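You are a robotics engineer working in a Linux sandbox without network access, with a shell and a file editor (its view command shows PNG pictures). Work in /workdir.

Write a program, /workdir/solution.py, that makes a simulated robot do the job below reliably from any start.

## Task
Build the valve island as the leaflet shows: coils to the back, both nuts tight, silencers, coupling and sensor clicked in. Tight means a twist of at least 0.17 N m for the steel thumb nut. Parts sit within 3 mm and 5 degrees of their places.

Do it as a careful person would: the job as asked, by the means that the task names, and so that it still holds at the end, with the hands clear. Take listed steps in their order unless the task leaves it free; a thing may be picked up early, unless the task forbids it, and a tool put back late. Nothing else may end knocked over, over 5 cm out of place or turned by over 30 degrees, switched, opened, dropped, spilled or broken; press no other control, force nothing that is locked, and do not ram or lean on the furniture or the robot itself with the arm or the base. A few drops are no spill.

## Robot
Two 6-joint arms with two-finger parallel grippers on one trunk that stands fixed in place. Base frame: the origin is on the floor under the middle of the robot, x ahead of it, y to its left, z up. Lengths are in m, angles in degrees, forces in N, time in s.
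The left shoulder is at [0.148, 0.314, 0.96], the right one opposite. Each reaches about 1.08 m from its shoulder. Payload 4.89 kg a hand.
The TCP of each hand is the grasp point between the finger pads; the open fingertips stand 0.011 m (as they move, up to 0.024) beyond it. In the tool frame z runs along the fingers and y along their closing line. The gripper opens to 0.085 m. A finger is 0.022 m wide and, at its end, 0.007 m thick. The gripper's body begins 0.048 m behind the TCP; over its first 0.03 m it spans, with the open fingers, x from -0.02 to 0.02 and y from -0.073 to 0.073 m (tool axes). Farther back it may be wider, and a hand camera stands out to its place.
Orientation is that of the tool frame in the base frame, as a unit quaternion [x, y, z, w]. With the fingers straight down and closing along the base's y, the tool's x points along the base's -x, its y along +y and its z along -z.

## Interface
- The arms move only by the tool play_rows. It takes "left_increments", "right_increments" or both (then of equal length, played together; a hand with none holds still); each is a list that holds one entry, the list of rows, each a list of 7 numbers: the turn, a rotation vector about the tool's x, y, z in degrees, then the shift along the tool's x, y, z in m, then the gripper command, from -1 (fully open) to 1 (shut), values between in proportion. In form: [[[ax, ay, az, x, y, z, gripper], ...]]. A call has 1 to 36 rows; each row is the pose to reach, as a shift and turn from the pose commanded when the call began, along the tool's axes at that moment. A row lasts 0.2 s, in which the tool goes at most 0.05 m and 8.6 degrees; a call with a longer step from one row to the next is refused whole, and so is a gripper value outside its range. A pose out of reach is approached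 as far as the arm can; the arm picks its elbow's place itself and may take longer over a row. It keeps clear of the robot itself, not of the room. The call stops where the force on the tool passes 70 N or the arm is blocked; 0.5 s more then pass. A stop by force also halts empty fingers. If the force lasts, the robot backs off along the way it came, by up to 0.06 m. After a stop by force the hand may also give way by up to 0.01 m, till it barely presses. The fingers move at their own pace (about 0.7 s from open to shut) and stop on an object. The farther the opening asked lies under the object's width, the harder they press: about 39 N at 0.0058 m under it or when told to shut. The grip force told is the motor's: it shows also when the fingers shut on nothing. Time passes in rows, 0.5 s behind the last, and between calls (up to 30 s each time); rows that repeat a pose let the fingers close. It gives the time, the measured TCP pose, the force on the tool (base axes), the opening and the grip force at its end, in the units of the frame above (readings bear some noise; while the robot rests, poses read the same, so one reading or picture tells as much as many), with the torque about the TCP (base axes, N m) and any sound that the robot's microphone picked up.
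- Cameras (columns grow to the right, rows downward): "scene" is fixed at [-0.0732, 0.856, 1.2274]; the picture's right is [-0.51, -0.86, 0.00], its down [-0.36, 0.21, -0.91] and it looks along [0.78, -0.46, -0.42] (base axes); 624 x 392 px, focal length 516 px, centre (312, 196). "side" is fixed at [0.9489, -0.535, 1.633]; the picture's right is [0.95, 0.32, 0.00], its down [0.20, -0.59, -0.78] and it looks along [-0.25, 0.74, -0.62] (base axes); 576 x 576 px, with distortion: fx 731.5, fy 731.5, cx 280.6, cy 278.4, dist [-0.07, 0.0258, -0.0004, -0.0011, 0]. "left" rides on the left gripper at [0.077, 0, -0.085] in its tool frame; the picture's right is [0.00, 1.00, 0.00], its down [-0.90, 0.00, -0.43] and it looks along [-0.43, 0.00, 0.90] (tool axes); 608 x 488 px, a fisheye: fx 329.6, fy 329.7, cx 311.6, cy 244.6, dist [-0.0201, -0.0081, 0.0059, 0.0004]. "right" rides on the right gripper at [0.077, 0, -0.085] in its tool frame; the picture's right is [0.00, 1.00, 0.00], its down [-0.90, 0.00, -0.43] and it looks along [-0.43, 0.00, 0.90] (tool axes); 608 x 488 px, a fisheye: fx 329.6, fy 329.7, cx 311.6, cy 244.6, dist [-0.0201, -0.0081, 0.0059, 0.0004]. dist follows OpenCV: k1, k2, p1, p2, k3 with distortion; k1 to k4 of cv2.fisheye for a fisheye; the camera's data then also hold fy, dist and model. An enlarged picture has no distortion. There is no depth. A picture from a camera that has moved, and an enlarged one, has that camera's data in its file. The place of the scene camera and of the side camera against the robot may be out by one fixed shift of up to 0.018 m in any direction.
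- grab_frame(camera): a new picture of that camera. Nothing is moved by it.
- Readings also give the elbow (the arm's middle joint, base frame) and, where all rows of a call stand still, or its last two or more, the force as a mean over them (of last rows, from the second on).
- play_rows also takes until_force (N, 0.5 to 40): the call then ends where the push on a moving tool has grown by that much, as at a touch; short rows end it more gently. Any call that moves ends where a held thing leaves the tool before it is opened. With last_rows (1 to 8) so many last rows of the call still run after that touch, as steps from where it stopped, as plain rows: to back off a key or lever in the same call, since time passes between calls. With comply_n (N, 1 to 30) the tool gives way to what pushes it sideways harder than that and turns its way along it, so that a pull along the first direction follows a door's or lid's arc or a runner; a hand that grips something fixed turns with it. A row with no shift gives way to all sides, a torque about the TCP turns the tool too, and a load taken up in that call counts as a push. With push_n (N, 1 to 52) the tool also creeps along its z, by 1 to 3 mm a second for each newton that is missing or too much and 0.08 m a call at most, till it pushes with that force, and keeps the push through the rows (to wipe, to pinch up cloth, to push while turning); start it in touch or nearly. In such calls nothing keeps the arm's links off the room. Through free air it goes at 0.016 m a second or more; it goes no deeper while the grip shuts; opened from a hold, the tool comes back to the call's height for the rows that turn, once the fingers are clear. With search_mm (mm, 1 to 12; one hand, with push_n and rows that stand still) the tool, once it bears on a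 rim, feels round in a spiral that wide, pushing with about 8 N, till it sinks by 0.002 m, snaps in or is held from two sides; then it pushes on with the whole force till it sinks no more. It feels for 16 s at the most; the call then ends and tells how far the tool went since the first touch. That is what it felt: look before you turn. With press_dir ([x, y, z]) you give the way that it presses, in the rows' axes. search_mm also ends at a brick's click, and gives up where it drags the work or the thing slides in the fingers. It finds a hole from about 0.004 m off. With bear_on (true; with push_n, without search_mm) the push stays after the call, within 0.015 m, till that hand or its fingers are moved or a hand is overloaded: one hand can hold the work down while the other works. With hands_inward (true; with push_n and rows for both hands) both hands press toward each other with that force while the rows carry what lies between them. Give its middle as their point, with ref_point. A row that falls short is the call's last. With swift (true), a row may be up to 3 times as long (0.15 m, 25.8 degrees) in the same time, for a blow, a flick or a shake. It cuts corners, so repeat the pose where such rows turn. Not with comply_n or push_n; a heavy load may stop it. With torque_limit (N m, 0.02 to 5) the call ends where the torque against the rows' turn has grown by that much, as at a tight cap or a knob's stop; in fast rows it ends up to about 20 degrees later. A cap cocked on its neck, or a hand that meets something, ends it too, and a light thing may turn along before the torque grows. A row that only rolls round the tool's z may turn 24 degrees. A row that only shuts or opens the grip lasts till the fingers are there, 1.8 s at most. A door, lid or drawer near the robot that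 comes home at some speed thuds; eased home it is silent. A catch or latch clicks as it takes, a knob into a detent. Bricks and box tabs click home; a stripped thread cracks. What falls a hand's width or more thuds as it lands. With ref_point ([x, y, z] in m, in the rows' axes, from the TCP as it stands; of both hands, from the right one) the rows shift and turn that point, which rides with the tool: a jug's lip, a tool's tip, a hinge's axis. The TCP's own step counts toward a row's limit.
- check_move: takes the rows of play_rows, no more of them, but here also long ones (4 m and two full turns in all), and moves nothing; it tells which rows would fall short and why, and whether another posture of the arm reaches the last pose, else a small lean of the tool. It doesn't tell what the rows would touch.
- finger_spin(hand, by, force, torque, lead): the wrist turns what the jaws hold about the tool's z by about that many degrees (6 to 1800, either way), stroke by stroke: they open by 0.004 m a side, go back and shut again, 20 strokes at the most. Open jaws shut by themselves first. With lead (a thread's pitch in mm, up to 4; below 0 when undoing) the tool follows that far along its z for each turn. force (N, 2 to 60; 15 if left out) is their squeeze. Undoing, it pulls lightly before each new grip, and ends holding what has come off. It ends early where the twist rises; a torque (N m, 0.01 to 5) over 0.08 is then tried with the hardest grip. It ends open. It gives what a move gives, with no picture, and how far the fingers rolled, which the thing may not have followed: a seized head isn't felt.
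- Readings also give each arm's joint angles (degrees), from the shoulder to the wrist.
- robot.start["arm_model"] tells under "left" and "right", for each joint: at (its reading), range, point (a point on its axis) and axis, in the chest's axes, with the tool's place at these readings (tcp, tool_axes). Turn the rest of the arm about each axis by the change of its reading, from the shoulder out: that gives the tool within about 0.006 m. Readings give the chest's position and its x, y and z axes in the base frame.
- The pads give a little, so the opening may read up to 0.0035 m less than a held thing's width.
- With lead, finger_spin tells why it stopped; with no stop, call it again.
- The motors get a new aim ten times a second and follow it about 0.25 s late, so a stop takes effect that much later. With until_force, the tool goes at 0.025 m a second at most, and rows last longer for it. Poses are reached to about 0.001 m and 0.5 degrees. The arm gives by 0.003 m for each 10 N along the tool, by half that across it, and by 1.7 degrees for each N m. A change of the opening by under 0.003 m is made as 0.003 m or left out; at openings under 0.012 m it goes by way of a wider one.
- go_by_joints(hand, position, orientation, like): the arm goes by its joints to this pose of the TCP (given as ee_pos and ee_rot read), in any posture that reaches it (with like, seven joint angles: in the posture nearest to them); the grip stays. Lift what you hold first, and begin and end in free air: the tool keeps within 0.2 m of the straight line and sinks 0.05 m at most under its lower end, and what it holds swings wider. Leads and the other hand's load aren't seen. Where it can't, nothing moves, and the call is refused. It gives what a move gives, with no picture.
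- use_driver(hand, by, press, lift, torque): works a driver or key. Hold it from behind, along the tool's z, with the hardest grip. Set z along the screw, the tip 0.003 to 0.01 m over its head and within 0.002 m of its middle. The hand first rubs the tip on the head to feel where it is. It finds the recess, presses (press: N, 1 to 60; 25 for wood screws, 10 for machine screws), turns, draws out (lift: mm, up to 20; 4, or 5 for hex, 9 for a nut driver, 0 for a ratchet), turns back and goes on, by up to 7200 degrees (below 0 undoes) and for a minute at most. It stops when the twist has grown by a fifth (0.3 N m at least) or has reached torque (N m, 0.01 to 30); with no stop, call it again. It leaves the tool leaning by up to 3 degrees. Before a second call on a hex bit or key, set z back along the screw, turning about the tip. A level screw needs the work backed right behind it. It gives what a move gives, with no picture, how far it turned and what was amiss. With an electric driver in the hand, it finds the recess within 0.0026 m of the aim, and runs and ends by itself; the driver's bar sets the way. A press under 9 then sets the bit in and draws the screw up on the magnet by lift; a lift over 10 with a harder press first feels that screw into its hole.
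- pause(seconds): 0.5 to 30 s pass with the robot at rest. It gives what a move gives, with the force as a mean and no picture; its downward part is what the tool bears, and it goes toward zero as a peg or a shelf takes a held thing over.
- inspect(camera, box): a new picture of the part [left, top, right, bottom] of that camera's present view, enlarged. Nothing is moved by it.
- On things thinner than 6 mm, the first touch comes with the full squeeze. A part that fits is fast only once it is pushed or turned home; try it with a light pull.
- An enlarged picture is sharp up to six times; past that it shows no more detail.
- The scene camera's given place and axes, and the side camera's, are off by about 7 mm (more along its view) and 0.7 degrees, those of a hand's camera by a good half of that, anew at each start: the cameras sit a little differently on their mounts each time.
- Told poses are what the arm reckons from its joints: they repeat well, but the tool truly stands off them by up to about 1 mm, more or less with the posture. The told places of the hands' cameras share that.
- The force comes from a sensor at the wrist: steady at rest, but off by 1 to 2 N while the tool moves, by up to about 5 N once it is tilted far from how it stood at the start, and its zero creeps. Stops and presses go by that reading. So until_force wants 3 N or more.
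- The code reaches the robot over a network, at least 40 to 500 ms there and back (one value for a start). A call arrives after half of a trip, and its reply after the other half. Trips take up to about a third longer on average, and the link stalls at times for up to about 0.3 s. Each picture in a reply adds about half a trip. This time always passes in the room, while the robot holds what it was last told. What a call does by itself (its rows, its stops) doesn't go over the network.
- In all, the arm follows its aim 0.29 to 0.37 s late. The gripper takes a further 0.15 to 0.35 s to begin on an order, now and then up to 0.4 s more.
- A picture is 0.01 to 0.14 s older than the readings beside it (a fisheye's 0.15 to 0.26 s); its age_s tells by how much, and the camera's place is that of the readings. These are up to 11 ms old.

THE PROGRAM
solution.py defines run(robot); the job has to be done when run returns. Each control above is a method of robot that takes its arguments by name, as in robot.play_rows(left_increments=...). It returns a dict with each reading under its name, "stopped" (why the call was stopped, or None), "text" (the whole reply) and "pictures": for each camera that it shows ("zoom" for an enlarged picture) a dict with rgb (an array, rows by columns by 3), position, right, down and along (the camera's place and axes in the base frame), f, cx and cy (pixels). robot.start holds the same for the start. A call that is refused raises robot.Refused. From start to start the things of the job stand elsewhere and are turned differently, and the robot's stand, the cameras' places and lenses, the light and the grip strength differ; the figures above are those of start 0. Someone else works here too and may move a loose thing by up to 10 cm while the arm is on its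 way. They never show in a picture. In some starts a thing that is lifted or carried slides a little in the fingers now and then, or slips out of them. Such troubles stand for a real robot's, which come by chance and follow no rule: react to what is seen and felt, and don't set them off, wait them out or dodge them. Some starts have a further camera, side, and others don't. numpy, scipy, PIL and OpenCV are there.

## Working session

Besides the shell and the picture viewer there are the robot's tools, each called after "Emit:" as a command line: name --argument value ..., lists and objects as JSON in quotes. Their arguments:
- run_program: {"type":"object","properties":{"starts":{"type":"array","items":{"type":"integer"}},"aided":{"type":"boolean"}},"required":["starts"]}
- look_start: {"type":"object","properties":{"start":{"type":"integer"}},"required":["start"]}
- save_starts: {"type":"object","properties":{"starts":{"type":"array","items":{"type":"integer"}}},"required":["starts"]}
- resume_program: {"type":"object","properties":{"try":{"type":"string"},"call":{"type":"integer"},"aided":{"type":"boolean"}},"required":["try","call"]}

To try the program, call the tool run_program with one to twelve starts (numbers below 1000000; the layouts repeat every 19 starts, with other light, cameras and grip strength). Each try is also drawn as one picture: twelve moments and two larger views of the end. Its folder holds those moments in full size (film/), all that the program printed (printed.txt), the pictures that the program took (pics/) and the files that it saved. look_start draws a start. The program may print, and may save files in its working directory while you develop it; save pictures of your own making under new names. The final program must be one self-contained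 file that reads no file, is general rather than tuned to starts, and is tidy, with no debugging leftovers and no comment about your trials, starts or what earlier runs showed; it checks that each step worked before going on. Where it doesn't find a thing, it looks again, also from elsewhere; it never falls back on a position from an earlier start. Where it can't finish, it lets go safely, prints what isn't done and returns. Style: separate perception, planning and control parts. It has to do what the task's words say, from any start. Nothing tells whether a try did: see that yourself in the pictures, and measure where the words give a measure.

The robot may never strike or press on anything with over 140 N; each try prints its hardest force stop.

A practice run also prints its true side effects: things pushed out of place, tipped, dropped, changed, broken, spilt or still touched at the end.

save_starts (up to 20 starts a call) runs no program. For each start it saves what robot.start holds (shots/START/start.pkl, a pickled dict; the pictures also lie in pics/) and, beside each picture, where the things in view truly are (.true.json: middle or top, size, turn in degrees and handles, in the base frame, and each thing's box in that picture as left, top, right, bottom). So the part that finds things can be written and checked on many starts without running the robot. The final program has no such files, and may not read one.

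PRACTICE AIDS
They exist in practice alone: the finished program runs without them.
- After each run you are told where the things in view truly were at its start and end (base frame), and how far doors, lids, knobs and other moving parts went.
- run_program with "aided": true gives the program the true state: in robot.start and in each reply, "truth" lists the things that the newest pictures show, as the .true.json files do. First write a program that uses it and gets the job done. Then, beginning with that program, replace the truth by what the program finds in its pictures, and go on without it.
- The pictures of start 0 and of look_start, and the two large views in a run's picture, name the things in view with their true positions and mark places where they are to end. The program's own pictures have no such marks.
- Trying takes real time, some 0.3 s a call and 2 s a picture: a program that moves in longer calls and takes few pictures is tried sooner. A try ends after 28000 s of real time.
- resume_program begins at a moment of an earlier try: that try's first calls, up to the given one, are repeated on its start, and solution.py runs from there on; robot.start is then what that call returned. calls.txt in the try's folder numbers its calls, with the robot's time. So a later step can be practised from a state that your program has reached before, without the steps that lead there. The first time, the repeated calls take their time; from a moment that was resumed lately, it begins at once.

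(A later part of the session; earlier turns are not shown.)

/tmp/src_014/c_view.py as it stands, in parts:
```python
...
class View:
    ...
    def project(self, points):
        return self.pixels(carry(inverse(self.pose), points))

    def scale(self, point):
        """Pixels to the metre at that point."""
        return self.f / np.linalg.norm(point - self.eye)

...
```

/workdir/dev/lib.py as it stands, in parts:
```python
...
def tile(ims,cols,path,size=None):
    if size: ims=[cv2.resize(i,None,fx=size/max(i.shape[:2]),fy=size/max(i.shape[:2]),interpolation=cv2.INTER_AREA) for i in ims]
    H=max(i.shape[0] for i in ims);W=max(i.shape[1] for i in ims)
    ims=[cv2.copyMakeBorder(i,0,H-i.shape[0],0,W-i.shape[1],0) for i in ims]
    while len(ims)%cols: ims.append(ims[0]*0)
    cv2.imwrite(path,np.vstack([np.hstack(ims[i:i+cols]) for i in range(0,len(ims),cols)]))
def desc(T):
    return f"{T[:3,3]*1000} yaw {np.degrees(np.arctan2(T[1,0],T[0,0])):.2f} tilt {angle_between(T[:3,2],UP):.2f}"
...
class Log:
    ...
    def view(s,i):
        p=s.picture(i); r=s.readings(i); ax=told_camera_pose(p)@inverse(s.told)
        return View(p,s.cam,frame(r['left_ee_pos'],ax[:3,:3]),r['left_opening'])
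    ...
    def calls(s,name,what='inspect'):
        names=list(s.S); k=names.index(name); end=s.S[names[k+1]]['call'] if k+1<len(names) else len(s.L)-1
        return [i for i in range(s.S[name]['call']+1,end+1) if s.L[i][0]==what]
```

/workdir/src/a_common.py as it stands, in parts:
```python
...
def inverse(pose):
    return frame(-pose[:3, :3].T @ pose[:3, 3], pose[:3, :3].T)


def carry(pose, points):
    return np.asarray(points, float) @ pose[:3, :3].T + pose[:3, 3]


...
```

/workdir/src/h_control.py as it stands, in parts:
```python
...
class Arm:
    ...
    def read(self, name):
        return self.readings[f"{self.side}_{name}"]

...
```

Emit:
run_program --starts '[1013,1021,1012,1014,1024,1017,1018,1019]' --aided true

```text
start 1013: the program ran to its end; ended at 1509 s after 670 calls; force stops 0; side effects: none; picture: runs/016_start1013/film.png
truly, at the start (base frame, m): valve gasket middle [0.502, 0.467, 0.735], turned -48.0 degrees; blue valve middle [0.803, 0.313, 0.74], turned 168.0 degrees; valve gasket middle [0.537, 0.424, 0.735], turned -47.0 degrees; red valve middle [0.493, 0.627, 0.74], turned -15.0 degrees; valve gasket middle [0.601, 0.416, 0.736], turned -44.0 degrees; yellow valve middle [0.688, 0.31, 0.74], turned 69.0 degrees; valve gasket middle [0.626, 0.368, 0.736], turned -45.0 degrees; green valve middle [0.383, 0.565, 0.74], turned 56.0 degrees; hold down bar middle [0.708, 0.623, 0.725], turned -44.0 degrees; steel thumb nut middle [0.703, 0.382, 0.728], turned 24.0 degrees; steel thumb nut middle [0.791, 0.196, 0.728], turned -179.0 degrees; exhaust silencer middle [0.879, 0.378, 0.741], turned 165.0 degrees; exhaust silencer middle [0.909, 0.313, 0.741], turned 29.0 degrees; supply coupling middle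 [0.48, 0.724, 0.73], turned 129.0 degrees; pressure sensor middle [0.442, 0.509, 0.742], turned -81.0 degrees; leaflet middle [0.849, 0.67, 0.863], turned -44.0 degrees
truly, at the end (base frame, m): valve gasket middle [0.701, 0.492, 0.756], turned -45.0 degrees; blue valve middle [0.643, 0.562, 0.778], turned -45.0 degrees; valve gasket middle [0.669, 0.524, 0.756], turned -45.0 degrees; red valve middle [0.675, 0.53, 0.778], turned -45.0 degrees; valve gasket middle [0.637, 0.555, 0.756], turned -45.0 degrees; yellow valve middle [0.707, 0.499, 0.778], turned -45.0 degrees; valve gasket middle [0.732, 0.46, 0.756], turned -45.0 degrees; green valve middle [0.739, 0.466, 0.778], turned -45.0 degrees; hold down bar middle [0.684, 0.508, 0.797], turned -45.0 degrees; steel thumb nut middle [0.623, 0.471, 0.732], turned -136.0 degrees; steel thumb nut middle [0.608, 0.584, 0.813], turned -75.0 degrees; exhaust silencer middle [0.801, 0.422, 0.763], turned 135.0 degrees; exhaust silencer middle [0.77, 0.391, 0.763], turned 16.0 degrees; supply coupling middle [0.568, 0.594, 0.761], turned -41.0 degrees; pressure sensor middle [0.599, 0.624, 0.764], turned 16.0 degrees; leaflet middle [0.849, 0.67, 0.863], turned -44.0 degrees
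gasket 4: the gasket slipped out of the fingers
right nut: the thumb nut slipped out of the fingers
solution.py:970: RuntimeWarning: invalid value encountered in divide
  return agreeing / facing
right nut: the thumb nut is not where it was seen
right nut: no loose thumb nut was found
right nut: no loose thumb nut was found
right nut: no loose thumb nut was found
right nut: no loose thumb nut was found
right nut: no loose thumb nut was found
Stopped: the right nut could not be built in.
Not done: right nut, tightening the nuts

start 1021: the program ran to its end; ended at 1939 s after 767 calls; force stops 0; side effects: none; picture: runs/016_start1021/film.png
truly, at the start (base frame, m): valve gasket middle [0.468, 0.509, 0.722], turned -56.0 degrees; blue valve middle [0.858, 0.21, 0.74], turned -20.0 degrees; valve gasket middle [0.547, 0.438, 0.736], turned -36.0 degrees; red valve middle [0.381, 0.563, 0.74], turned -50.0 degrees; valve gasket middle [0.591, 0.405, 0.736], turned -42.0 degrees; yellow valve middle [0.79, 0.276, 0.74], turned 127.0 degrees; valve gasket middle [0.625, 0.366, 0.736], turned -45.0 degrees; green valve middle [0.451, 0.757, 0.74], turned -39.0 degrees; hold down bar middle [0.729, 0.561, 0.725], turned 136.0 degrees; steel thumb nut middle [0.696, 0.371, 0.728], turned -108.0 degrees; steel thumb nut middle [0.585, 0.313, 0.728], turned 157.0 degrees; exhaust silencer middle [0.677, 0.288, 0.741], turned -137.0 degrees; exhaust silencer middle [0.637, 0.301, 0.741], turned 71.0 degrees; supply coupling middle [0.501, 0.613, 0.739], turned 35.0 degrees; pressure sensor middle [0.559, 0.661, 0.742], turned -115.0 degrees; leaflet middle [0.773, 0.67, 0.863], turned -46.0 degrees
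truly, at the end (base frame, m): valve gasket middle [0.637, 0.556, 0.756], turned 135.0 degrees; blue valve middle [0.643, 0.563, 0.778], turned -45.0 degrees; valve gasket middle [0.701, 0.492, 0.756], turned -45.0 degrees; red valve middle [0.675, 0.53, 0.778], turned -45.0 degrees; valve gasket middle [0.669, 0.524, 0.756], turned -45.0 degrees; yellow valve middle [0.707, 0.499, 0.778], turned -45.0 degrees; valve gasket middle [0.732, 0.461, 0.756], turned 135.0 degrees; green valve middle [0.739, 0.467, 0.778], turned -45.0 degrees; hold down bar middle [0.684, 0.508, 0.797], turned 135.0 degrees; steel thumb nut middle [0.608, 0.584, 0.813], turned -106.0 degrees; steel thumb nut middle [0.583, 0.496, 0.733], turned 146.0 degrees; exhaust silencer middle [0.77, 0.391, 0.763], turned -166.0 degrees; exhaust silencer middle [0.801, 0.422, 0.763], turned 15.0 degrees; supply coupling middle [0.568, 0.593, 0.761], turned -49.0 degrees; pressure sensor middle [0.599, 0.624, 0.764], turned 13.0 degrees; leaflet middle [0.79, 0.687, 0.863], turned -47.0 degrees
gasket 1: the gasket slipped out of the fingers
gasket 2: the gasket slipped out of the fingers
yellow valve: the yellow valve slipped out of the fingers
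green valve: the green valve slipped out of the fingers
left nut: the thumb nut slipped out of the fingers
right nut: no loose thumb nut was found
right nut: no loose thumb nut was found
right nut: no loose thumb nut was found
right nut: no loose thumb nut was found
right nut: no loose thumb nut was found
Stopped: the right nut could not be built in.
Not done: right nut, tightening the nuts

start 1012: the program ran to its end; ended at 1149 s after 464 calls; force stops 0; side effects: none; picture: runs/016_start1012/film.png
truly, at the start (base frame, m): valve gasket middle [0.453, 0.441, 0.724], turned -48.0 degrees; blue valve middle [0.717, 0.143, 0.74], turned 112.0 degrees; valve gasket middle [0.482, 0.371, 0.736], turned -45.0 degrees; red valve middle [0.346, 0.565, 0.74], turned -50.0 degrees; valve gasket middle [0.521, 0.333, 0.736], turned -39.0 degrees; yellow valve middle [0.628, 0.323, 0.74], turned 44.0 degrees; valve gasket middle [0.576, 0.28, 0.724], turned -40.0 degrees; green valve middle [0.391, 0.474, 0.74], turned -82.0 degrees; hold down bar middle [0.707, 0.485, 0.725], turned 142.0 degrees; steel thumb nut middle [0.873, 0.46, 0.728], turned 65.0 degrees; steel thumb nut middle [0.741, 0.243, 0.728], turned -112.0 degrees; exhaust silencer middle [0.759, 0.341, 0.741], turned 85.0 degrees; exhaust silencer middle [0.832, 0.191, 0.741], turned 172.0 degrees; supply coupling middle [0.447, 0.548, 0.739], turned 146.0 degrees; pressure sensor middle [0.516, 0.598, 0.742], turned 32.0 degrees; leaflet middle [0.717, 0.656, 0.863], turned -44.0 degrees
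truly, at the end (base frame, m): valve gasket middle [0.63, 0.422, 0.756], turned -45.0 degrees; blue valve middle [0.572, 0.491, 0.778], turned -45.0 degrees; valve gasket middle [0.598, 0.453, 0.756], turned -45.0 degrees; red valve middle [0.605, 0.46, 0.778], turned -45.0 degrees; valve gasket middle [0.567, 0.485, 0.756], turned -45.0 degrees; yellow valve middle [0.636, 0.428, 0.778], turned -45.0 degrees; valve gasket middle [0.662, 0.389, 0.756], turned -45.0 degrees; green valve middle [0.668, 0.395, 0.778], turned -45.0 degrees; hold down bar middle [0.416, 0.749, 0.725], turned -135.0 degrees; steel thumb nut middle [0.873, 0.46, 0.728], turned 65.0 degrees; steel thumb nut middle [0.741, 0.243, 0.728], turned -112.0 degrees; exhaust silencer middle [0.73, 0.352, 0.763], turned 137.0 degrees; exhaust silencer middle [0.699, 0.32, 0.763], turned 76.0 degrees; supply coupling middle [0.447, 0.548, 0.739], turned 146.0 degrees; pressure sensor middle [0.565, 0.636, 0.731], turned -60.0 degrees; leaflet middle [0.717, 0.656, 0.863], turned -44.0 degrees
blue valve: the blue valve slipped out of the fingers
back silencer: the silencer slipped out of the fingers
back silencer: the silencer is caught on something
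sensor: the sensor slipped out of the fingers
sensor: the hand cannot get at the sensor
sensor: the hand cannot get at the sensor
sensor: the hand cannot get at the sensor
sensor: the hand cannot get at the sensor
sensor: the hand cannot get at the sensor
Stopped: the sensor could not be built in.
Not done: sensor, coupling, hold-down bar, left nut, right nut, tightening the nuts

start 1014: the program ran to its end; ended at 414 s after 150 calls; force stops 0; side effects: none; picture: runs/016_start1014/film.png
truly, at the start (base frame, m): valve gasket middle [0.44, 0.443, 0.724], turned -37.0 degrees; blue valve middle [0.953, 0.379, 0.74], turned 105.0 degrees; valve gasket middle [0.489, 0.379, 0.736], turned -40.0 degrees; red valve middle [0.414, 0.51, 0.74], turned 91.0 degrees; valve gasket middle [0.519, 0.334, 0.736], turned -45.0 degrees; yellow valve middle [0.743, 0.198, 0.74], turned 143.0 degrees; valve gasket middle [0.608, 0.292, 0.722], turned -44.0 degrees; green valve middle [0.398, 0.622, 0.74], turned 145.0 degrees; hold down bar middle [0.697, 0.482, 0.725], turned -47.0 degrees; steel thumb nut middle [0.83, 0.22, 0.728], turned 55.0 degrees; steel thumb nut middle [0.635, 0.24, 0.728], turned 141.0 degrees; exhaust silencer middle [0.606, 0.514, 0.749], turned -167.0 degrees; exhaust silencer middle [0.633, 0.177, 0.741], turned -10.0 degrees; supply coupling middle [0.521, 0.589, 0.739], turned 143.0 degrees; pressure sensor middle [0.55, 0.412, 0.742], turned -138.0 degrees; clamp arm middle [0.237, 0.654, 0.727], turned -45.0 degrees
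truly, at the end (base frame, m): valve gasket middle [0.63, 0.421, 0.756], turned -45.0 degrees; blue valve middle [0.953, 0.379, 0.74], turned 105.0 degrees; valve gasket middle [0.515, 0.384, 0.73], turned -41.0 degrees; red valve middle [0.414, 0.51, 0.74], turned 91.0 degrees; valve gasket middle [0.566, 0.485, 0.756], turned -45.0 degrees; yellow valve middle [0.743, 0.198, 0.74], turned 143.0 degrees; valve gasket middle [0.598, 0.453, 0.756], turned -45.0 degrees; green valve middle [0.398, 0.622, 0.74], turned 145.0 degrees; hold down bar middle [0.697, 0.482, 0.725], turned -47.0 degrees; steel thumb nut middle [0.83, 0.22, 0.728], turned 55.0 degrees; steel thumb nut middle [0.635, 0.24, 0.728], turned 141.0 degrees; exhaust silencer middle [0.606, 0.514, 0.749], turned -167.0 degrees; exhaust silencer middle [0.633, 0.177, 0.741], turned -10.0 degrees; supply coupling middle [0.521, 0.589, 0.739], turned 143.0 degrees; pressure sensor middle [0.55, 0.412, 0.742], turned -138.0 degrees; leaflet middle [0.733, 0.63, 0.863], turned -43.0 degrees
gasket 2: the gasket slipped out of the fingers
gasket 4: the hand cannot get at the gasket
gasket 4: the hand cannot get at the gasket
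gasket 4: the hand cannot get at the gasket
gasket 4: the hand cannot get at the gasket
gasket 4: the hand cannot get at the gasket
Stopped: the gasket 4 could not be built in.
Not done: gasket 4, blue valve, red valve, yellow valve, green valve, back silencer, front silencer, sensor, coupling, hold-down bar, left nut, right nut, tightening the nuts

start 1024: the program ran to its end; ended at 1031 s after 401 calls; force stops 0; side effects: none; picture: runs/016_start1024/film.png
truly, at the start (base frame, m): valve gasket middle [0.495, 0.457, 0.733], turned -44.0 degrees; blue valve middle [0.809, 0.229, 0.74], turned -76.0 degrees; valve gasket middle [0.554, 0.441, 0.736], turned -44.0 degrees; red valve middle [0.454, 0.637, 0.74], turned 98.0 degrees; valve gasket middle [0.682, 0.354, 0.722], turned -45.0 degrees; yellow valve middle [1.022, 0.398, 0.74], turned -25.0 degrees; valve gasket middle [0.629, 0.369, 0.736], turned -49.0 degrees; green valve middle [0.476, 0.533, 0.74], turned 103.0 degrees; hold down bar middle [0.717, 0.603, 0.725], turned -48.0 degrees; steel thumb nut middle [0.888, 0.294, 0.728], turned 22.0 degrees; steel thumb nut middle [1.034, 0.511, 0.728], turned 115.0 degrees; exhaust silencer middle [0.639, 0.435, 0.741], turned -45.0 degrees; exhaust silencer middle [0.71, 0.301, 0.741], turned -127.0 degrees; supply coupling middle [0.67, 0.866, 0.739], turned 25.0 degrees; pressure sensor middle [0.519, 0.666, 0.742], turned -47.0 degrees; clamp arm middle [0.308, 0.725, 0.727], turned -45.0 degrees
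truly, at the end (base frame, m): valve gasket middle [0.732, 0.46, 0.756], turned -45.0 degrees; blue valve middle [0.643, 0.562, 0.778], turned -45.0 degrees; valve gasket middle [0.7, 0.492, 0.756], turned -45.0 degrees; red valve middle [0.675, 0.53, 0.778], turned -45.0 degrees; valve gasket middle [0.637, 0.556, 0.756], turned -45.0 degrees; yellow valve middle [0.707, 0.498, 0.778], turned -45.0 degrees; valve gasket middle [0.669, 0.524, 0.756], turned -45.0 degrees; green valve middle [0.739, 0.467, 0.778], turned -45.0 degrees; hold down bar middle [0.487, 0.82, 0.725], turned 45.0 degrees; steel thumb nut middle [0.888, 0.294, 0.728], turned 22.0 degrees; steel thumb nut middle [1.034, 0.511, 0.728], turned 115.0 degrees; exhaust silencer middle [0.801, 0.422, 0.763], turned -45.0 degrees; exhaust silencer middle [0.77, 0.391, 0.763], turned -104.0 degrees; supply coupling middle [0.67, 0.866, 0.739], turned 25.0 degrees; pressure sensor middle [0.555, 0.695, 0.731], turned 42.0 degrees; leaflet middle [0.835, 0.676, 0.863], turned -43.0 degrees
red valve: the red valve slipped out of the fingers
green valve: the green valve slipped out of the fingers
sensor: the hand cannot get at the sensor
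sensor: the hand cannot get at the sensor
sensor: the hand cannot get at the sensor
sensor: the hand cannot get at the sensor
sensor: the hand cannot get at the sensor
Stopped: the sensor could not be built in.
Not done: sensor, coupling, hold-down bar, left nut, right nut, tightening the nuts

start 1017: the program ran to its end; ended at 1716 s after 562 calls; force stops 0; side effects: none; picture: runs/016_start1017/film.png
truly, at the start (base frame, m): valve gasket middle [0.51, 0.505, 0.725], turned -54.0 degrees; blue valve middle [0.682, 0.329, 0.74], turned 161.0 degrees; valve gasket middle [0.542, 0.462, 0.725], turned -41.0 degrees; red valve middle [0.437, 0.617, 0.74], turned 167.0 degrees; valve gasket middle [0.59, 0.404, 0.736], turned -45.0 degrees; yellow valve middle [0.841, 0.368, 0.74], turned -141.0 degrees; valve gasket middle [0.626, 0.368, 0.736], turned -50.0 degrees; green valve middle [0.337, 0.656, 0.74], turned -85.0 degrees; hold down bar middle [0.724, 0.597, 0.725], turned -38.0 degrees; steel thumb nut middle [0.82, 0.323, 0.728], turned 52.0 degrees; steel thumb nut middle [0.974, 0.324, 0.728], turned 22.0 degrees; exhaust silencer middle [0.852, 0.217, 0.741], turned -49.0 degrees; exhaust silencer middle [0.866, 0.291, 0.741], turned -139.0 degrees; supply coupling middle [0.421, 0.501, 0.739], turned -35.0 degrees; pressure sensor middle [0.461, 0.55, 0.742], turned 92.0 degrees; clamp arm middle [0.308, 0.725, 0.727], turned -45.0 degrees
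truly, at the end (base frame, m): valve gasket middle [0.732, 0.46, 0.756], turned 135.0 degrees; blue valve middle [0.643, 0.562, 0.778], turned -45.0 degrees; valve gasket middle [0.637, 0.555, 0.756], turned -45.0 degrees; red valve middle [0.675, 0.531, 0.778], turned -45.0 degrees; valve gasket middle [0.701, 0.492, 0.756], turned -45.0 degrees; yellow valve middle [0.708, 0.498, 0.778], turned -45.0 degrees; valve gasket middle [0.669, 0.524, 0.756], turned -45.0 degrees; green valve middle [0.739, 0.467, 0.778], turned -45.0 degrees; hold down bar middle [0.686, 0.508, 0.797], turned 135.0 degrees; steel thumb nut middle [0.76, 0.432, 0.81], turned -5.0 degrees; steel thumb nut middle [0.608, 0.584, 0.813], turned 25.0 degrees; exhaust silencer middle [0.77, 0.391, 0.763], turned 15.0 degrees; exhaust silencer middle [0.801, 0.422, 0.763], turned -165.0 degrees; supply coupling middle [0.568, 0.593, 0.761], turned -39.0 degrees; pressure sensor middle [0.599, 0.624, 0.764], turned 76.0 degrees; leaflet middle [0.808, 0.698, 0.863], turned -42.0 degrees
making room: the hold-down bar slipped out of the fingers
left nut: stopped in row 9 (left hand): the held thing left the tool; the commanded pose is now the measured one
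tightening: the robot refused: 2551.026237571461 is not a number from -1800 to 1800
tightening: the robot refused: 2911.0262375714606 is not a number from -1800 to 1800
tightening: the robot refused: 3271.026237571461 is not a number from -1800 to 1800
tightening: the robot refused: 3631.0262375714606 is not a number from -1800 to 1800
tightening: the robot refused: 3991.026237571461 is not a number from -1800 to 1800
tightening: the robot refused: 4351.026237571461 is not a number from -1800 to 1800
tightening: the robot refused: 4711.026237571462 is not a number from -1800 to 1800
tightening: the robot refused: 5071.026237571462 is not a number from -1800 to 1800
tightening: the robot refused: 5431.026237571463 is not a number from -1800 to 1800
tightening: the robot refused: 5791.026237571463 is not a number from -1800 to 1800
tightening: the robot refused: 6151.026237571463 is not a number from -1800 to 1800
Stopped: the nuts do not come tight.
Not done: tightening the nuts

start 1018: the program ran to its end; ended at 1784 s after 574 calls; force stops 0; side effects: none; picture: runs/016_start1018/film.png
truly, at the start (base frame, m): valve gasket middle [0.468, 0.508, 0.722], turned -42.0 degrees; blue valve middle [0.824, 0.224, 0.74], turned 80.0 degrees; valve gasket middle [0.531, 0.423, 0.733], turned -50.0 degrees; red valve middle [0.446, 0.741, 0.74], turned -147.0 degrees; valve gasket middle [0.516, 0.48, 0.736], turned -46.0 degrees; yellow valve middle [0.728, 0.342, 0.74], turned 60.0 degrees; valve gasket middle [0.597, 0.385, 0.725], turned -45.0 degrees; green valve middle [0.427, 0.588, 0.74], turned -98.0 degrees; hold down bar middle [0.756, 0.585, 0.725], turned -47.0 degrees; steel thumb nut middle [0.905, 0.316, 0.728], turned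 117.0 degrees; steel thumb nut middle [0.831, 0.382, 0.728], turned 140.0 degrees; exhaust silencer middle [0.627, 0.458, 0.741], turned 136.0 degrees; exhaust silencer middle [0.652, 0.301, 0.741], turned -7.0 degrees; supply coupling middle [0.545, 0.671, 0.739], turned -21.0 degrees; pressure sensor middle [0.48, 0.819, 0.742], turned -99.0 degrees
truly, at the end (base frame, m): valve gasket middle [0.669, 0.524, 0.756], turned -45.0 degrees; blue valve middle [0.644, 0.563, 0.778], turned -45.0 degrees; valve gasket middle [0.732, 0.46, 0.756], turned 134.0 degrees; red valve middle [0.675, 0.53, 0.778], turned -45.0 degrees; valve gasket middle [0.7, 0.492, 0.756], turned 135.0 degrees; yellow valve middle [0.707, 0.499, 0.778], turned -45.0 degrees; valve gasket middle [0.636, 0.556, 0.756], turned -45.0 degrees; green valve middle [0.739, 0.466, 0.778], turned -45.0 degrees; hold down bar middle [0.685, 0.507, 0.797], turned -45.0 degrees; steel thumb nut middle [0.761, 0.432, 0.81], turned -76.0 degrees; steel thumb nut middle [0.608, 0.584, 0.813], turned 86.0 degrees; exhaust silencer middle [0.801, 0.422, 0.763], turned 135.0 degrees; exhaust silencer middle [0.77, 0.391, 0.763], turned 18.0 degrees; supply coupling middle [0.568, 0.593, 0.761], turned -38.0 degrees; pressure sensor middle [0.599, 0.624, 0.764], turned -107.0 degrees; leaflet middle [0.802, 0.699, 0.863], turned -42.0 degrees
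gasket 3: the gasket slipped out of the fingers
gasket 3: the gasket slipped out of the fingers
yellow valve: the yellow valve slipped out of the fingers
hold-down bar: the hold-down bar slipped out of the fingers
left nut: the thumb nut slipped out of the fingers
tightening: the robot refused: 2793.5555307474556 is not a number from -1800 to 1800
tightening: the robot refused: 3153.555530747455 is not a number from -1800 to 1800
tightening: the robot refused: 3513.555530747456 is not a number from -1800 to 1800
tightening: the robot refused: 3873.555530747455 is not a number from -1800 to 1800
tightening: the robot refused: 4233.555530747456 is not a number from -1800 to 1800
tightening: the robot refused: 4593.555530747456 is not a number from -1800 to 1800
tightening: the robot refused: 4953.555530747457 is not a number from -1800 to 1800
tightening: the robot refused: 5313.555530747457 is not a number from -1800 to 1800
tightening: the robot refused: 5673.555530747457 is not a number from -1800 to 1800
tightening: the robot refused: 6033.555530747458 is not a number from -1800 to 1800
tightening: the robot refused: 6393.555530747458 is not a number from -1800 to 1800
Stopped: the nuts do not come tight.
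Not done: tightening the nuts

start 1019: the program ran to its end; ended at 2149 s after 615 calls; force stops 0; side effects: none; picture: runs/016_start1019/film.png
truly, at the start (base frame, m): valve gasket middle [0.5, 0.451, 0.732], turned -35.0 degrees; blue valve middle [0.753, 0.31, 0.74], turned -145.0 degrees; valve gasket middle [0.553, 0.441, 0.736], turned -45.0 degrees; red valve middle [0.418, 0.594, 0.74], turned -68.0 degrees; valve gasket middle [0.576, 0.379, 0.733], turned -36.0 degrees; yellow valve middle [0.699, 0.247, 0.74], turned 22.0 degrees; valve gasket middle [0.665, 0.35, 0.722], turned -57.0 degrees; green valve middle [0.494, 0.659, 0.74], turned 45.0 degrees; hold down bar middle [0.698, 0.611, 0.725], turned -49.0 degrees; steel thumb nut middle [0.867, 0.384, 0.728], turned 117.0 degrees; steel thumb nut middle [0.829, 0.239, 0.728], turned 82.0 degrees; exhaust silencer middle [0.931, 0.293, 0.741], turned 146.0 degrees; exhaust silencer middle [0.825, 0.336, 0.741], turned 120.0 degrees; supply coupling middle [0.382, 0.715, 0.739], turned -21.0 degrees; pressure sensor middle [0.414, 0.764, 0.742], turned 177.0 degrees; clamp arm middle [0.308, 0.725, 0.727], turned -45.0 degrees
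truly, at the end (base frame, m): valve gasket middle [0.701, 0.492, 0.756], turned -45.0 degrees; blue valve middle [0.643, 0.563, 0.778], turned -45.0 degrees; valve gasket middle [0.669, 0.524, 0.756], turned -45.0 degrees; red valve middle [0.675, 0.531, 0.778], turned -45.0 degrees; valve gasket middle [0.637, 0.556, 0.756], turned -45.0 degrees; yellow valve middle [0.707, 0.499, 0.778], turned -45.0 degrees; valve gasket middle [0.732, 0.46, 0.756], turned 135.0 degrees; green valve middle [0.739, 0.467, 0.778], turned -45.0 degrees; hold down bar middle [0.684, 0.508, 0.797], turned -45.0 degrees; steel thumb nut middle [0.608, 0.584, 0.81], turned -88.0 degrees; steel thumb nut middle [0.761, 0.432, 0.81], turned 89.0 degrees; exhaust silencer middle [0.77, 0.391, 0.763], turned 134.0 degrees; exhaust silencer middle [0.801, 0.422, 0.763], turned 76.0 degrees; supply coupling middle [0.568, 0.593, 0.761], turned 67.0 degrees; pressure sensor middle [0.599, 0.624, 0.764], turned -105.0 degrees; leaflet middle [0.826, 0.683, 0.863], turned -42.0 degrees
gasket 4: the fingers did not close on the gasket as planned
blue valve: the blue valve slipped out of the fingers
coupling: the coupling slipped out of the fingers
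left nut: the thumb nut slipped out of the fingers
left nut: the fingers did not close on the thumb nut as planned
left nut: stopped in row 5 (left hand): the held thing left the tool; the commanded pose is now the measured one
Stopped: the nuts do not come tight.
Not done: tightening the nuts
```

```bash
cd /workdir; for s in 1017 1018 1019; do echo "--- $s"; awk '/^== left nut/,0' runs/016_start$s/dbg.txt | grep -v "still\|play_rows\|REFUSED\|refused" | cut -c1-175 | head -42; done
```

```text
--- 1017
== left nut  call 359 t 796 cpu 105 rss 298
close thumb nut 0.92 s0.92 c1.00 [819.8 322.4 719.6] yaw -38.4 tilt 0.0 moved [-0.37  0.33  0.52] ERR [ 0.31 -0.54 -0.42] tyaw 52.0 ttilt 0
plan cost 0.5 w24 lean 0 [ 0.    0.   27.86] True
shut 24.9 32.3 [0.1, -0.2, 0.6] [ 0.1  -0.09  0.03]
TROUBLE stopped in row 9 (left hand): the held thing left the tool; the commanded pose is now the measured one 
close thumb nut 0.88 s0.88 c1.00 [974.5 324.5 719.4] yaw -38.4 tilt 0.1 moved [0.25 0.42 0.15] ERR [ 0.04  0.71 -0.65] tyaw 22.0 ttilt 0
plan cost 6.2 w24 lean 10 [ 0.   -3.08 27.49] False
shut 24.9 32.9 [0.3, -0.7, 0.6] [ 0.08  0.41 -0.17]
in hand 0.81 s0.81 c0.92 [ 0.12  0.07 -0.18] [-0.25 -0.31  0.06] ERR [ 0.76 -0.24 -0.14] tyaw -30.0 ttilt 1 base s0.00 seen 0.00
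close thumb nut 0.88 s0.88 c1.00 [896.4 295.6 719.9] yaw -89.7 tilt 0.1 moved [-0.62  0.11  0.43] ERR [ 0.54  0.   -0.12] tyaw -30.0 ttilt 0
plan cost 0.5 w24 lean 0 [ 0.    0.   27.86] True
shut 24.9 33.1 [-0.1, 0.0, 0.5] [-0.04  0.04 -0.07]
in hand 0.80 s0.80 c0.91 [-0.01  0.11  0.18] [-0.24 -0.25  0.08] ERR [ 0.05 -0.13 -0.94] tyaw 15.0 ttilt 1 base s1.00 seen 0.20
down [ 0.13 -0.02  6.03] [0.2, -0.1, 0.2]
   #410 finger_spin {'hand': 'left', 'by': 1080.0, 'torque': 0.25, 'lead': 1.0} ->  {'fingers rolled': 1070.0, 'strokes': 7}
placed 0.84 [ 0.05 -0.32  2.78] [0.13 0.2  0.17] ERR [ 0.09 -0.24 -3.15] tyaw 25.0 ttilt 0
== right nut  call 414 t 981 cpu 122 rss 298
search thumb nut True 0.56 [347.2 -89.3 -19.9] yaw 0.3 tilt 180.0
close thumb nut 0.86 s0.86 c0.98 [866.6 198.6 716.2] yaw -50.6 tilt 0.0 moved [ -0.11  -0.24 -17.73] ERR [ 0.06 -0.57 -3.78] tyaw 39.0 ttilt 180
close thumb nut 0.92 s0.92 c0.99 [866.6 198.9 715.8] yaw -50.5 tilt 0.0 moved [-0.07  0.37 -0.44] ERR [-0.25 -0.35 -4.22] tyaw 39.0 ttilt 180
plan cost 0.6 w24 lean 0 [ 0.    0.   27.86] True
shut 24.0 32.4 [0.7, 0.1, 0.4] [-0.23 -0.5  -0.46]
in hand 0.59 s0.59 c0.86 [ 2.18 -0.03  1.13] [ 0.11 -0.29  0.02] ERR [-0.41 -1.71 -2.39] tyaw -45.0 ttilt 180 base s1.00 seen 0.16
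down [ 0.14  0.21 13.47] [-0.2, 0.0, 0.8]
searched [-0.76 -0.09 -2.03] [0.2, 0.1, 1.4]
   #469 finger_spin {'hand': 'left', 'by': 1080.0, 'torque': 0.25, 'lead': 1.0} ->  {'fingers rolled': 1040.0, 'strokes': 7}
placed 0.74 [ 0.15 -0.25 -3.8 ] [0.19 0.26 0.17] ERR [ 0.42 -0.88 -0.15] tyaw -5.0 ttilt 180
   #480 finger_spin {'hand': 'left', 'by': 360.0, 'torque': 0.25, 'lead': 1.0} ->  {'fingers rolled': 360.0, 'strokes': 4}
spun right nut 1.0 False gap -4.80 [-0.18 -0.88  0.39] [0.03, 0.07, 0.03]
   #488 finger_spin {'hand': 'left', 'by': 360.0, 'torque': 0.25, 'lead': 1.0} ->  {'fingers rolled': 360.0, 'strokes': 4}
spun right nut 1.0 False gap -5.80 [-0.08 -0.08  1.29] [-0.12, 0.1, 0.04]
   #496 finger_spin {'hand': 'left', 'by': 360.0, 'torque': 0.25, 'lead': 1.0} ->  {'fingers rolled': 360.0, 'strokes': 4}
spun right nut 1.0 False gap -6.80 [-0.08 -0.58  0.49] [-0.06, 0.09, 0.03]
   #504 finger_spin {'hand': 'left', 'by': 360.0, 'torque': 0.25, 'lead': 1.0} ->  {'fingers rolled': 360.0, 'strokes': 4}
spun right nut 1.0 False gap -7.80 [0.52 0.52 0.89] [0.01, 0.12, 0.03]
   #512 finger_spin {'hand': 'left', 'by': 360.0, 'torque': 0.25, 'lead': 1.0} ->  {'fingers rolled': 360.0, 'strokes': 4}
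spun right nut 1.0 False gap -8.80 [0.22 0.22 0.79] [-0.07, 0.08, 0.02]
   #520 finger_spin {'hand': 'left', 'by': 360.0, 'torque': 0.25, 'lead': 1.0} ->  {'fingers rolled': 360.0, 'strokes': 4}
spun right nut 1.0 False gap -9.80 [ 0.12 -0.28 -0.01] [-0.08, 0.07, 0.03]
   #528 finger_spin {'hand': 'left', 'by': 360.0, 'torque': 0.25, 'lead': 1.0} ->  {'fingers rolled': 360.0, 'strokes': 4}
spun right nut 1.0 False gap -10.80 [0.62 0.42 0.89] [-0.01, 0.01, 0.03]
   #536 finger_spin {'hand': 'left', 'by': 360.0, 'torque': 0.25, 'lead': 1.0} ->  {'fingers rolled': 360.0, 'strokes': 4}
--- 1018
== left nut  call 425 t 996 cpu 194 rss 296
close thumb nut 0.92 s0.92 c1.00 [904.5 316.2 719.9] yaw -32.7 tilt 0.0 moved [-0.25 -0.34  1.4 ] ERR [-0.49 -0.18 -0.07] tyaw 117.0 ttilt 0
plan cost 0.5 w24 lean 0 [ 0.    0.   27.86] True
shut 24.8 34.3 [0.3, 0.3, 1.5] [0.31 0.25 0.19]
DROPPED thumb nut [207.7  10.2  51.6] yaw 25.5 tilt 14.6
TROUBLE the thumb nut slipped out of the fingers 
search thumb nut False 0.70 [300.4 -86.3 -38.8] yaw 2.1 tilt 0.0
close thumb nut 0.96 s0.96 c1.00 [831.8 382.4 719.1] yaw -39.3 tilt 0.0 moved [0.02 0.1  0.74] ERR [-0.4   0.14 -0.9 ] tyaw 141.0 ttilt 0
plan cost 0.7 w24 lean 0 [ 0.    0.   27.86] True
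shut 24.8 35.2 [0.3, 0.7, 1.2] [ 0.06  0.04 -0.45]
in hand 0.86 s0.86 c0.97 [ 0.17 -0.1   0.09] [-0.11 -0.33 -0.04] ERR [ 0.04 -0.14 -0.45] tyaw 45.0 ttilt 0 base s1.00 seen 0.23
down [ 0.06 -0.03  6.22] [0.0, 1.0, 1.4]
   #461 finger_spin {'hand': 'left', 'by': 1080.0, 'torque': 0.25, 'lead': 1.0} ->  {'fingers rolled': 1040.0, 'strokes': 7}
placed 0.86 [-0.01  0.11  2.88] [-0.57  0.19  0.09] ERR [-0.24 -0.26 -3.44] tyaw 86.0 ttilt 0
== right nut  call 465 t 1143 cpu 201 rss 296
close thumb nut 0.91 s0.91 c0.97 [835.7 234.5 715.5] yaw -42.9 tilt 0.0 moved [-0.14  0.04  0.7 ] ERR [ 0.17 -0.59 -4.51] tyaw 167.0 ttilt 180
plan cost 0.5 w24 lean 0 [ 0.    0.   27.86] True
shut 24.8 34.7 [0.7, 0.6, 0.9] [-0.19  0.67 -0.35]
in hand 0.70 s0.70 c0.81 [ 0.47 -0.11  0.33] [-0.06 -0.41 -0.12] ERR [-0.13 -0.68 -4.59] tyaw -105.0 ttilt 180 base s1.00 seen 0.17
down [ 0.43 -0.02 -2.42] [0.3, 0.3, 0.6]
   #481 finger_spin {'hand': 'left', 'by': 1080.0, 'torque': 0.25, 'lead': 1.0} ->  {'fingers rolled': 1050.0, 'strokes': 7}
placed 0.88 [ 0.18 -0.05 -4.38] [ 0.11  0.59 -0.38] ERR [ 0.09 -0.7  -0.44] tyaw -82.0 ttilt 180
   #492 finger_spin {'hand': 'left', 'by': 360.0, 'torque': 0.25, 'lead': 1.0} ->  {'fingers rolled': 360.0, 'strokes': 4}
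spun right nut 1.0 False gap -5.38 [ 0.62 -0.34 -0.02] [-0.08, 0.11, 0.04]
   #500 finger_spin {'hand': 'left', 'by': 360.0, 'torque': 0.25, 'lead': 1.0} ->  {'fingers rolled': 360.0, 'strokes': 4}
spun right nut 1.0 False gap -6.38 [-0.18 -0.24 -0.02] [-0.06, 0.0, 0.04]
   #508 finger_spin {'hand': 'left', 'by': 360.0, 'torque': 0.25, 'lead': 1.0} ->  {'fingers rolled': 360.0, 'strokes': 4}
spun right nut 1.0 False gap -7.38 [ 0.62  0.56 -0.52] [-0.1, 0.04, 0.01]
   #516 finger_spin {'hand': 'left', 'by': 360.0, 'torque': 0.25, 'lead': 1.0} ->  {'fingers rolled': 360.0, 'strokes': 4}
spun right nut 1.0 False gap -8.38 [ 0.02 -0.14  0.38] [-0.13, 0.01, 0.02]
   #524 finger_spin {'hand': 'left', 'by': 360.0, 'torque': 0.25, 'lead': 1.0} ->  {'fingers rolled': 360.0, 'strokes': 4}
spun right nut 1.0 False gap -9.38 [ 0.02 -0.34  0.38] [-0.12, -0.01, 0.01]
   #532 finger_spin {'hand': 'left', 'by': 360.0, 'torque': 0.25, 'lead': 1.0} ->  {'fingers rolled': 360.0, 'strokes': 4}
spun right nut 1.0 False gap -10.38 [-0.18  0.26 -0.02] [-0.07, 0.03, 0.02]
   #540 finger_spin {'hand': 'left', 'by': 360.0, 'torque': 0.25, 'lead': 1.0} ->  {'fingers rolled': 360.0, 'strokes': 4}
spun right nut 1.0 False gap -11.38 [-0.78  0.06  0.08] [-0.13, 0.02, 0.0]
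   #548 finger_spin {'hand': 'left', 'by': 360.0, 'torque': 0.25, 'lead': 1.0} ->  {'fingers rolled': 360.0, 'strokes': 4}
spun right nut 1.0 False gap -12.38 [ 0.72  0.26 -0.72] [-0.09, 0.02, 0.01]
   #556 finger_spin {'hand': 'left', 'by': 360.0, 'torque': 0.25, 'lead': 1.0} ->  {'fingers rolled': 360.0, 'strokes': 4}
spun right nut 1.0 False gap -13.38 [0.82 0.36 0.08] [-0.08, 0.0, 0.02]
   #564 finger_spin {'hand': 'left', 'by': 360.0, 'torque': 0.25, 'lead': 1.0} ->  {'fingers rolled': 360.0, 'strokes': 4}
spun right nut 1.0 False gap -14.38 [0.12 0.26 0.08] [-0.07, -0.03, 0.01]
--- 1019
== left nut  call 427 t 928 cpu 171 rss 297
close thumb nut 0.90 s0.90 c1.00 [829.3 238.9 719.8] yaw -38.5 tilt 0.0 moved [-0.97 -0.56  1.  ] ERR [ 0.31  0.16 -0.2 ] tyaw 82.0 ttilt 0
plan cost 0.5 w24 lean 0 [ 0.    0.   27.86] True
shut 24.8 35.6 [0.3, -0.4, -0.4] [-0.51  0.28 -0.54]
DROPPED thumb nut [115.  -55.5  68.9] yaw 40.9 tilt 14.4
TROUBLE the thumb nut slipped out of the fingers 
search thumb nut True 0.53 [ 115.1 -195.3  -20.5] yaw 1.7 tilt 180.0
close thumb nut 0.94 s0.94 c1.00 [867.2 384.3 719.9] yaw -32.9 tilt 0.1 moved [-0.41 -0.62  1.04] ERR [-0.09  0.38 -0.09] tyaw 117.0 ttilt 0
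plan cost 0.5 w24 lean 0 [ 0.    0.   27.86] True
shut 0.0 28.3 [-0.1, -0.1, -0.1] [ 0.04  0.19 -0.24]
TROUBLE the fingers did not close on the thumb nut as planned 
search thumb nut False 0.77 [195.9 -51.5 -35.2] yaw -6.5 tilt 0.0
close thumb nut 0.90 s0.90 c1.00 [787.1 334.8 719.8] yaw -53.8 tilt 0.0 moved [-0.01  1.07  0.76] ERR [-0.53  0.62 -0.17] tyaw 126.0 ttilt 0
plan cost 0.6 w24 lean 0 [ 0.    0.   27.86] True
shut 24.8 36.0 [-0.2, -0.8, -0.2] [-0.09  0.05 -0.11]
TROUBLE stopped in row 5 (left hand): the held thing left the tool; the commanded pose is now the measured one 
search thumb nut True 0.56 [236.4  10.3 -19.5] yaw -0.7 tilt 170.3
close thumb nut 0.86 s0.86 c0.98 [860.9 348.4 717.2] yaw -46.2 tilt 0.0 moved [  1.58  -0.59 -17.53] ERR [-0.35  0.21 -2.8 ] tyaw 74.0 ttilt 180
plan cost 0.7 w24 lean 0 [ 0.    0.   27.86] True
shut 24.8 36.0 [0.6, -0.4, 0.3] [0.07 0.12 0.66]
in hand 0.78 s0.78 c0.85 [-0.41  0.17  0.27] [ 0.09 -0.16 -0.1 ] ERR [-0.49  0.33 -3.82] tyaw -15.0 ttilt 180 base s1.00 seen 0.22
down [ 0.08 -0.23 -2.51] [0.2, -0.1, -0.1]
   #500 finger_spin {'hand': 'left', 'by': 1080.0, 'torque': 0.25, 'lead': 1.0} ->  {'fingers rolled': 1040.0, 'strokes': 7}
placed 0.75 [-0.4  -0.06 -4.11] [ 0.3  -0.25 -0.09] ERR [-0.51  0.25  0.24] tyaw 25.0 ttilt 180
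== right nut  call 504 t 1190 cpu 204 rss 297
close thumb nut 0.88 s0.88 c0.94 [628.4 289.2 716.6] yaw -39.8 tilt 0.0 moved [ -1.98  -0.15 -19.03] ERR [ 0.16  0.39 -3.36] tyaw 140.0 ttilt 180
plan cost 0.7 w24 lean 0 [ 0.    0.   27.86] True
shut 24.1 35.8 [-0.3, -0.6, 0.1] [-0.05 -0.92 -0.31]
in hand 0.77 s0.77 c0.81 [0.12 0.18 0.43] [-0.06 -0.26 -0.13] ERR [-0.34  0.6  -3.79] tyaw 46.0 ttilt 180 base s1.00 seen 0.15
down [ 0.25  0.19 -2.35] [0.1, -0.6, -0.1]
   #522 finger_spin {'hand': 'left', 'by': 1080.0, 'torque': 0.25, 'lead': 1.0} ->  {'fingers rolled': 1040.0, 'strokes': 7}
placed 0.83 [ 0.16  0.32 -3.95] [-1.98  0.65  0.02] ERR [-0.88  0.87  0.24] tyaw 85.0 ttilt 180
   #529 finger_spin {'hand': 'left', 'by': 360.0, 'torque': 0.25, 'lead': 1.0} ->  {'fingers rolled': 360.0, 'strokes': 4}
spun right nut 1.0 False gap -4.95 [ 0.51 -0.94 -0.59] [0.31, -0.03, 0.0]
   #533 finger_spin {'hand': 'left', 'by': np.float64(480.86809960444725), 'torque': 0.25, 'lead': 1.0} ->  {'fingers rolled': 481.0, 'strokes': 5}
spun left nut 1.336111111111111 False gap -5.45 [0.29 0.37 1.01] [0.12, -0.08, 0.02]
   #537 finger_spin {'hand': 'left', 'by': np.float64(360.13190039555263), 'torque': 0.25, 'lead': 1.0} ->  {'fingers rolled': 360.0, 'strokes': 3}
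spun right nut 1.0 False gap -5.95 [ 0.11 -1.04  0.61] [0.17, -0.11, 0.01]
   #541 finger_spin {'hand': 'left', 'by': 360.0, 'torque': 0.25, 'lead': 1.0} ->  {'fingers rolled': 360.0, 'strokes': 4}
spun left nut 1.0 False gap -6.45 [-0.31  0.07 -0.09] [0.18, -0.02, 0.01]
   #545 finger_spin {'hand': 'left', 'by': np.float64(360.13190039555235), 'torque': 0.25, 'lead': 1.0} ->  {'fingers rolled': 360.0, 'strokes': 4}
spun right nut 1.0 False gap -6.95 [-0.19 -1.04  0.51] [0.09, 0.05, 0.02]
```

```bash
cd /workdir && for s in 1013 1021 1012 1014 1024; do echo "--- $s"; grep -v "still\|play_rows" runs/016_start$s/dbg.txt | awk '/^==/{buf=""} {buf=buf"\n"$0} END{print buf}' | cut -c1-170 | head -13; done; grep -h "DROPPED" runs/016_start1024/dbg.txt runs/016_start1021/dbg.txt runs/016_start1014/dbg.txt; grep -h "freeing\|^leaflet" runs/016*/dbg.txt
cat > dev/t22.py <<'E'
exec(open('/workdir/dev/lib.py').read())
def dbg(*a): pass
ims=[]
for s,step,pt in ((1013,'right nut',[0.623,0.471,0.732]),(1021,'left nut',[0.583,0.496,0.733]),(1012,'sensor',[0.565,0.636,0.731]),(1024,'sensor',[0.555,0.695,0.731]),(1014,'gasket 4',[0.515,0.384,0.73])):
    L=Log(f'runs/016_start{s}'); pt=np.array(pt); print(s,carry(inverse(L.M),pt)*1000,desc(inverse(L.M)@L.leaf))
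    idx=L.calls(step,'grab_frame')[:4] if 'nut' in step else L.calls(step)[-3:]
    for i in (idx+idx)[:4]:
        v=L.view(i); c=v.project(pt[None])[0]; k=300/(v.scale(pt)*0.13)
        A=np.array([[k,0,150-k*c[0]],[0,k,150-k*c[1]]]); ims.append(cv2.warpAffine(v.rgb[...,::-1].copy(),A,(300,300),flags=cv2.INTER_CUBIC))
tile(ims,4,'/tmp/m.png')
E
python3 dev/t22.py
```

```text
--- 1013

== right nut  call 361 t 818 cpu 134 rss 303
close thumb nut 0.92 s0.92 c1.00 [702.8 380.7 718.8] yaw -35.9 tilt 0.0 moved [-0.49 -0.67  0.64] ERR [ 0.8  -1.04 -1.19] tyaw 24.0 ttilt 0
plan cost 1.0 w24 lean 0 [ 0.    0.   27.86] True
shut 24.0 38.7 [-1.1, -0.1, 0.9] [ 0.58  0.34 -0.33]
DROPPED thumb nut [ 95.9 -73.6  36.4] yaw 10.1 tilt 14.0
TROUBLE the thumb nut slipped out of the fingers 
search thumb nut False 0.30 [-20.5 -70.5 -30.1] yaw -7.0 tilt 0.0
search thumb nut True 0.38 [-16.8 -74.9 -18.2] yaw 173.7 tilt 96.7
search thumb nut True 0.13 [-238.2  264.7  -23. ] yaw -141.5 tilt 90.0
search thumb nut True 0.20 [-222.   290.1  -33.8] yaw 1.6 tilt 0.0
search thumb nut False 0.48 [-18.3 -69.9 -32.3] yaw 1.4 tilt 8.6
search thumb nut True 0.48 [-18.3 -69.9 -32.3] yaw 1.4 tilt 8.6
--- 1021

== right nut  call 536 t 1409 cpu 307 rss 296
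search thumb nut False 0.17 [258.9 294.1 -35.2] yaw -0.2 tilt 0.0
search thumb nut True 0.33 [-62.4 -78.5 -34.5] yaw -4.4 tilt 0.0
TROUBLE no loose thumb nut was found 
search thumb nut True 0.29 [-63.  -80.4 -38.6] yaw 0.1 tilt 0.0
search thumb nut True 0.35 [-61.4 -81.4 -34.3] yaw 11.0 tilt 6.6
search thumb nut False 0.21 [353.8 295.5 -37.7] yaw 1.9 tilt 0.0
search thumb nut True 0.30 [-62.8 -79.4 -36.2] yaw 4.6 tilt 0.0
TROUBLE no loose thumb nut was found 
search thumb nut False 0.21 [352.  292.8 -34.2] yaw 1.4 tilt 0.0
search thumb nut True 0.32 [-62.8 -79.7 -36.2] yaw 2.9 tilt 0.0
TROUBLE no loose thumb nut was found 
--- 1012

== sensor  call 413 t 984 cpu 206 rss 296
close sensor 0.91 s0.91 c0.88 [516.6 598.2 719. ] yaw -55.6 tilt 0.1 moved [ 0.34 -0.05  0.36] ERR [ 0.23  0.54 -0.97] tyaw 32.0 ttilt 0
plan cost 0.5 w21 lean 0 [ 0.    0.   48.03] True
shut 20.9 41.7 [0.2, -0.1, 0.1] [-0.23 -0.1   0.26]
DROPPED sensor [-185.8   45.    39.2] yaw 10.4 tilt 14.1
TROUBLE the sensor slipped out of the fingers 
search sensor True 0.71 [-219.2  205.   -10.2] yaw -6.5 tilt 97.4
close sensor 0.72 s0.90 c0.58 [608.6 729.1 756.6] yaw -46.9 tilt 112.1 moved [ 4.44 -7.91 13.48] ERR [-38.68  76.5   17.38] tyaw -60.0 ttilt 90
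TROUBLE the hand cannot get at the sensor 
close sensor 0.86 s0.92 c0.70 [613.  724.8 754.9] yaw -31.9 tilt 112.6 moved [ 4.33 -4.33 -1.76] ERR [-32.69  76.61  15.45] tyaw -60.0 ttilt 90
TROUBLE the hand cannot get at the sensor 
close sensor 0.87 s0.95 c0.70 [610.9 727.4 755.6] yaw 2.6 tilt 112.7 moved [-2.01  2.61  0.7 ] ERR [-35.93  77.05  16.08] tyaw -60.0 ttilt 90
--- 1014

== gasket 4  call 115 t 288 cpu 62 rss 297
close gasket 0.91 s0.91 c1.00 [513.8 384.2 728.1] yaw -41.3 tilt 35.2 moved [0.08 0.02 1.05] ERR [ 0.19 -0.46 -0.25] tyaw -41.0 ttilt 33
TROUBLE the hand cannot get at the gasket 
close gasket 0.91 s0.91 c1.00 [513.7 384.  728.9] yaw -41.7 tilt 35.7 moved [-0.14 -0.21  0.81] ERR [ 0.25 -0.69  0.55] tyaw -41.0 ttilt 33
TROUBLE the hand cannot get at the gasket 
close gasket 0.87 s0.87 c1.00 [514.  384.2 728. ] yaw -41.0 tilt 33.6 moved [ 0.31  0.21 -0.89] ERR [ 0.26 -0.34 -0.3 ] tyaw -41.0 ttilt 33
TROUBLE the hand cannot get at the gasket 
close gasket 0.92 s0.92 c1.00 [513.9 383.9 728.9] yaw -41.6 tilt 35.4 moved [-0.13 -0.27  0.85] ERR [ 0.4  -0.6   0.51] tyaw -41.0 ttilt 33
TROUBLE the hand cannot get at the gasket 
close gasket 0.91 s0.91 c1.00 [513.8 384.1 728.4] yaw -41.4 tilt 35.4 moved [-0.08  0.18 -0.52] ERR [ 0.22 -0.54 -0.01] tyaw -41.0 ttilt 33
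TROUBLE the hand cannot get at the gasket 
--- 1024

== sensor  call 370 t 904 cpu 212 rss 299
close sensor 0.91 s0.91 c0.94 [540.5 711.3 729.9] yaw 42.1 tilt 90.0 moved [-0.01 -0.    2.1 ] ERR [ 0.2   0.09 -1.07] tyaw 42.0 ttilt 90
TROUBLE the hand cannot get at the sensor 
close sensor 0.90 s0.90 c0.95 [540.6 711.3 730. ] yaw 41.8 tilt 89.6 moved [0.1  0.09 0.11] ERR [ 0.2   0.17 -0.8 ] tyaw 42.0 ttilt 90
TROUBLE the hand cannot get at the sensor 
close sensor 0.91 s0.91 c0.96 [540.4 711.5 730.3] yaw 42.1 tilt 90.2 moved [-0.19  0.13  0.24] ERR [-0.02  0.16 -0.81] tyaw 42.0 ttilt 90
TROUBLE the hand cannot get at the sensor 
close sensor 0.91 s0.91 c0.95 [540.4 711.2 729.9] yaw 42.1 tilt 90.1 moved [ 0.05 -0.3  -0.36] ERR [ 0.23  0.02 -1.1 ] tyaw 42.0 ttilt 90
TROUBLE the hand cannot get at the sensor 
close sensor 0.91 s0.91 c0.95 [540.4 711.2 730.6] yaw 42.3 tilt 90.2 moved [0.01 0.01 0.69] ERR [ 0.23  0.06 -0.46] tyaw 42.0 ttilt 90
TROUBLE the hand cannot get at the sensor 
DROPPED red valve [-206.4  -41.7   43.1] yaw 112.3 tilt 12.6
DROPPED green valve [-11.3 -38.4  56.7] yaw 42.0 tilt 18.6
DROPPED gasket [ -53.1 -113.2   52.5] yaw 8.4 tilt 14.4
DROPPED gasket [  35.2 -111.6   52.5] yaw -2.0 tilt 14.0
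DROPPED yellow valve [195.  -72.5  43.4] yaw 138.1 tilt 12.8
DROPPED green valve [-148.5    6.8   48.9] yaw 3.2 tilt 14.1
DROPPED thumb nut [-52.9 -55.9  87.4] yaw 61.2 tilt 14.2
DROPPED gasket [ -37.2 -107.7   53.5] yaw 6.6 tilt 14.0
freeing 0 [-17.68 -17.68   0.  ]
freeing 0.024 [ 0. 12.  0.]
leaflet [-55.1 129.7 -33.2] yaw -1.3 tilt 20.5
1013 [-18.01 -68.91 -21.52] [  4.14 158.91 -32.25] yaw 1.00 tilt 20.76
1021 [-63.2  -79.89 -20.26] [-53.9  105.48 -32.37] yaw -1.47 tilt 20.76
1012 [-175.23  105.98  -22.35] [-81.64 156.01 -32.19] yaw 0.58 tilt 20.79
1024 [-223.6    40.79  -22.29] [ -8.85 153.24 -31.61] yaw 1.96 tilt 20.86
1014 [ -32.19 -107.01  -24.03] [-48.06 148.59 -31.18] yaw 2.23 tilt 21.00
```

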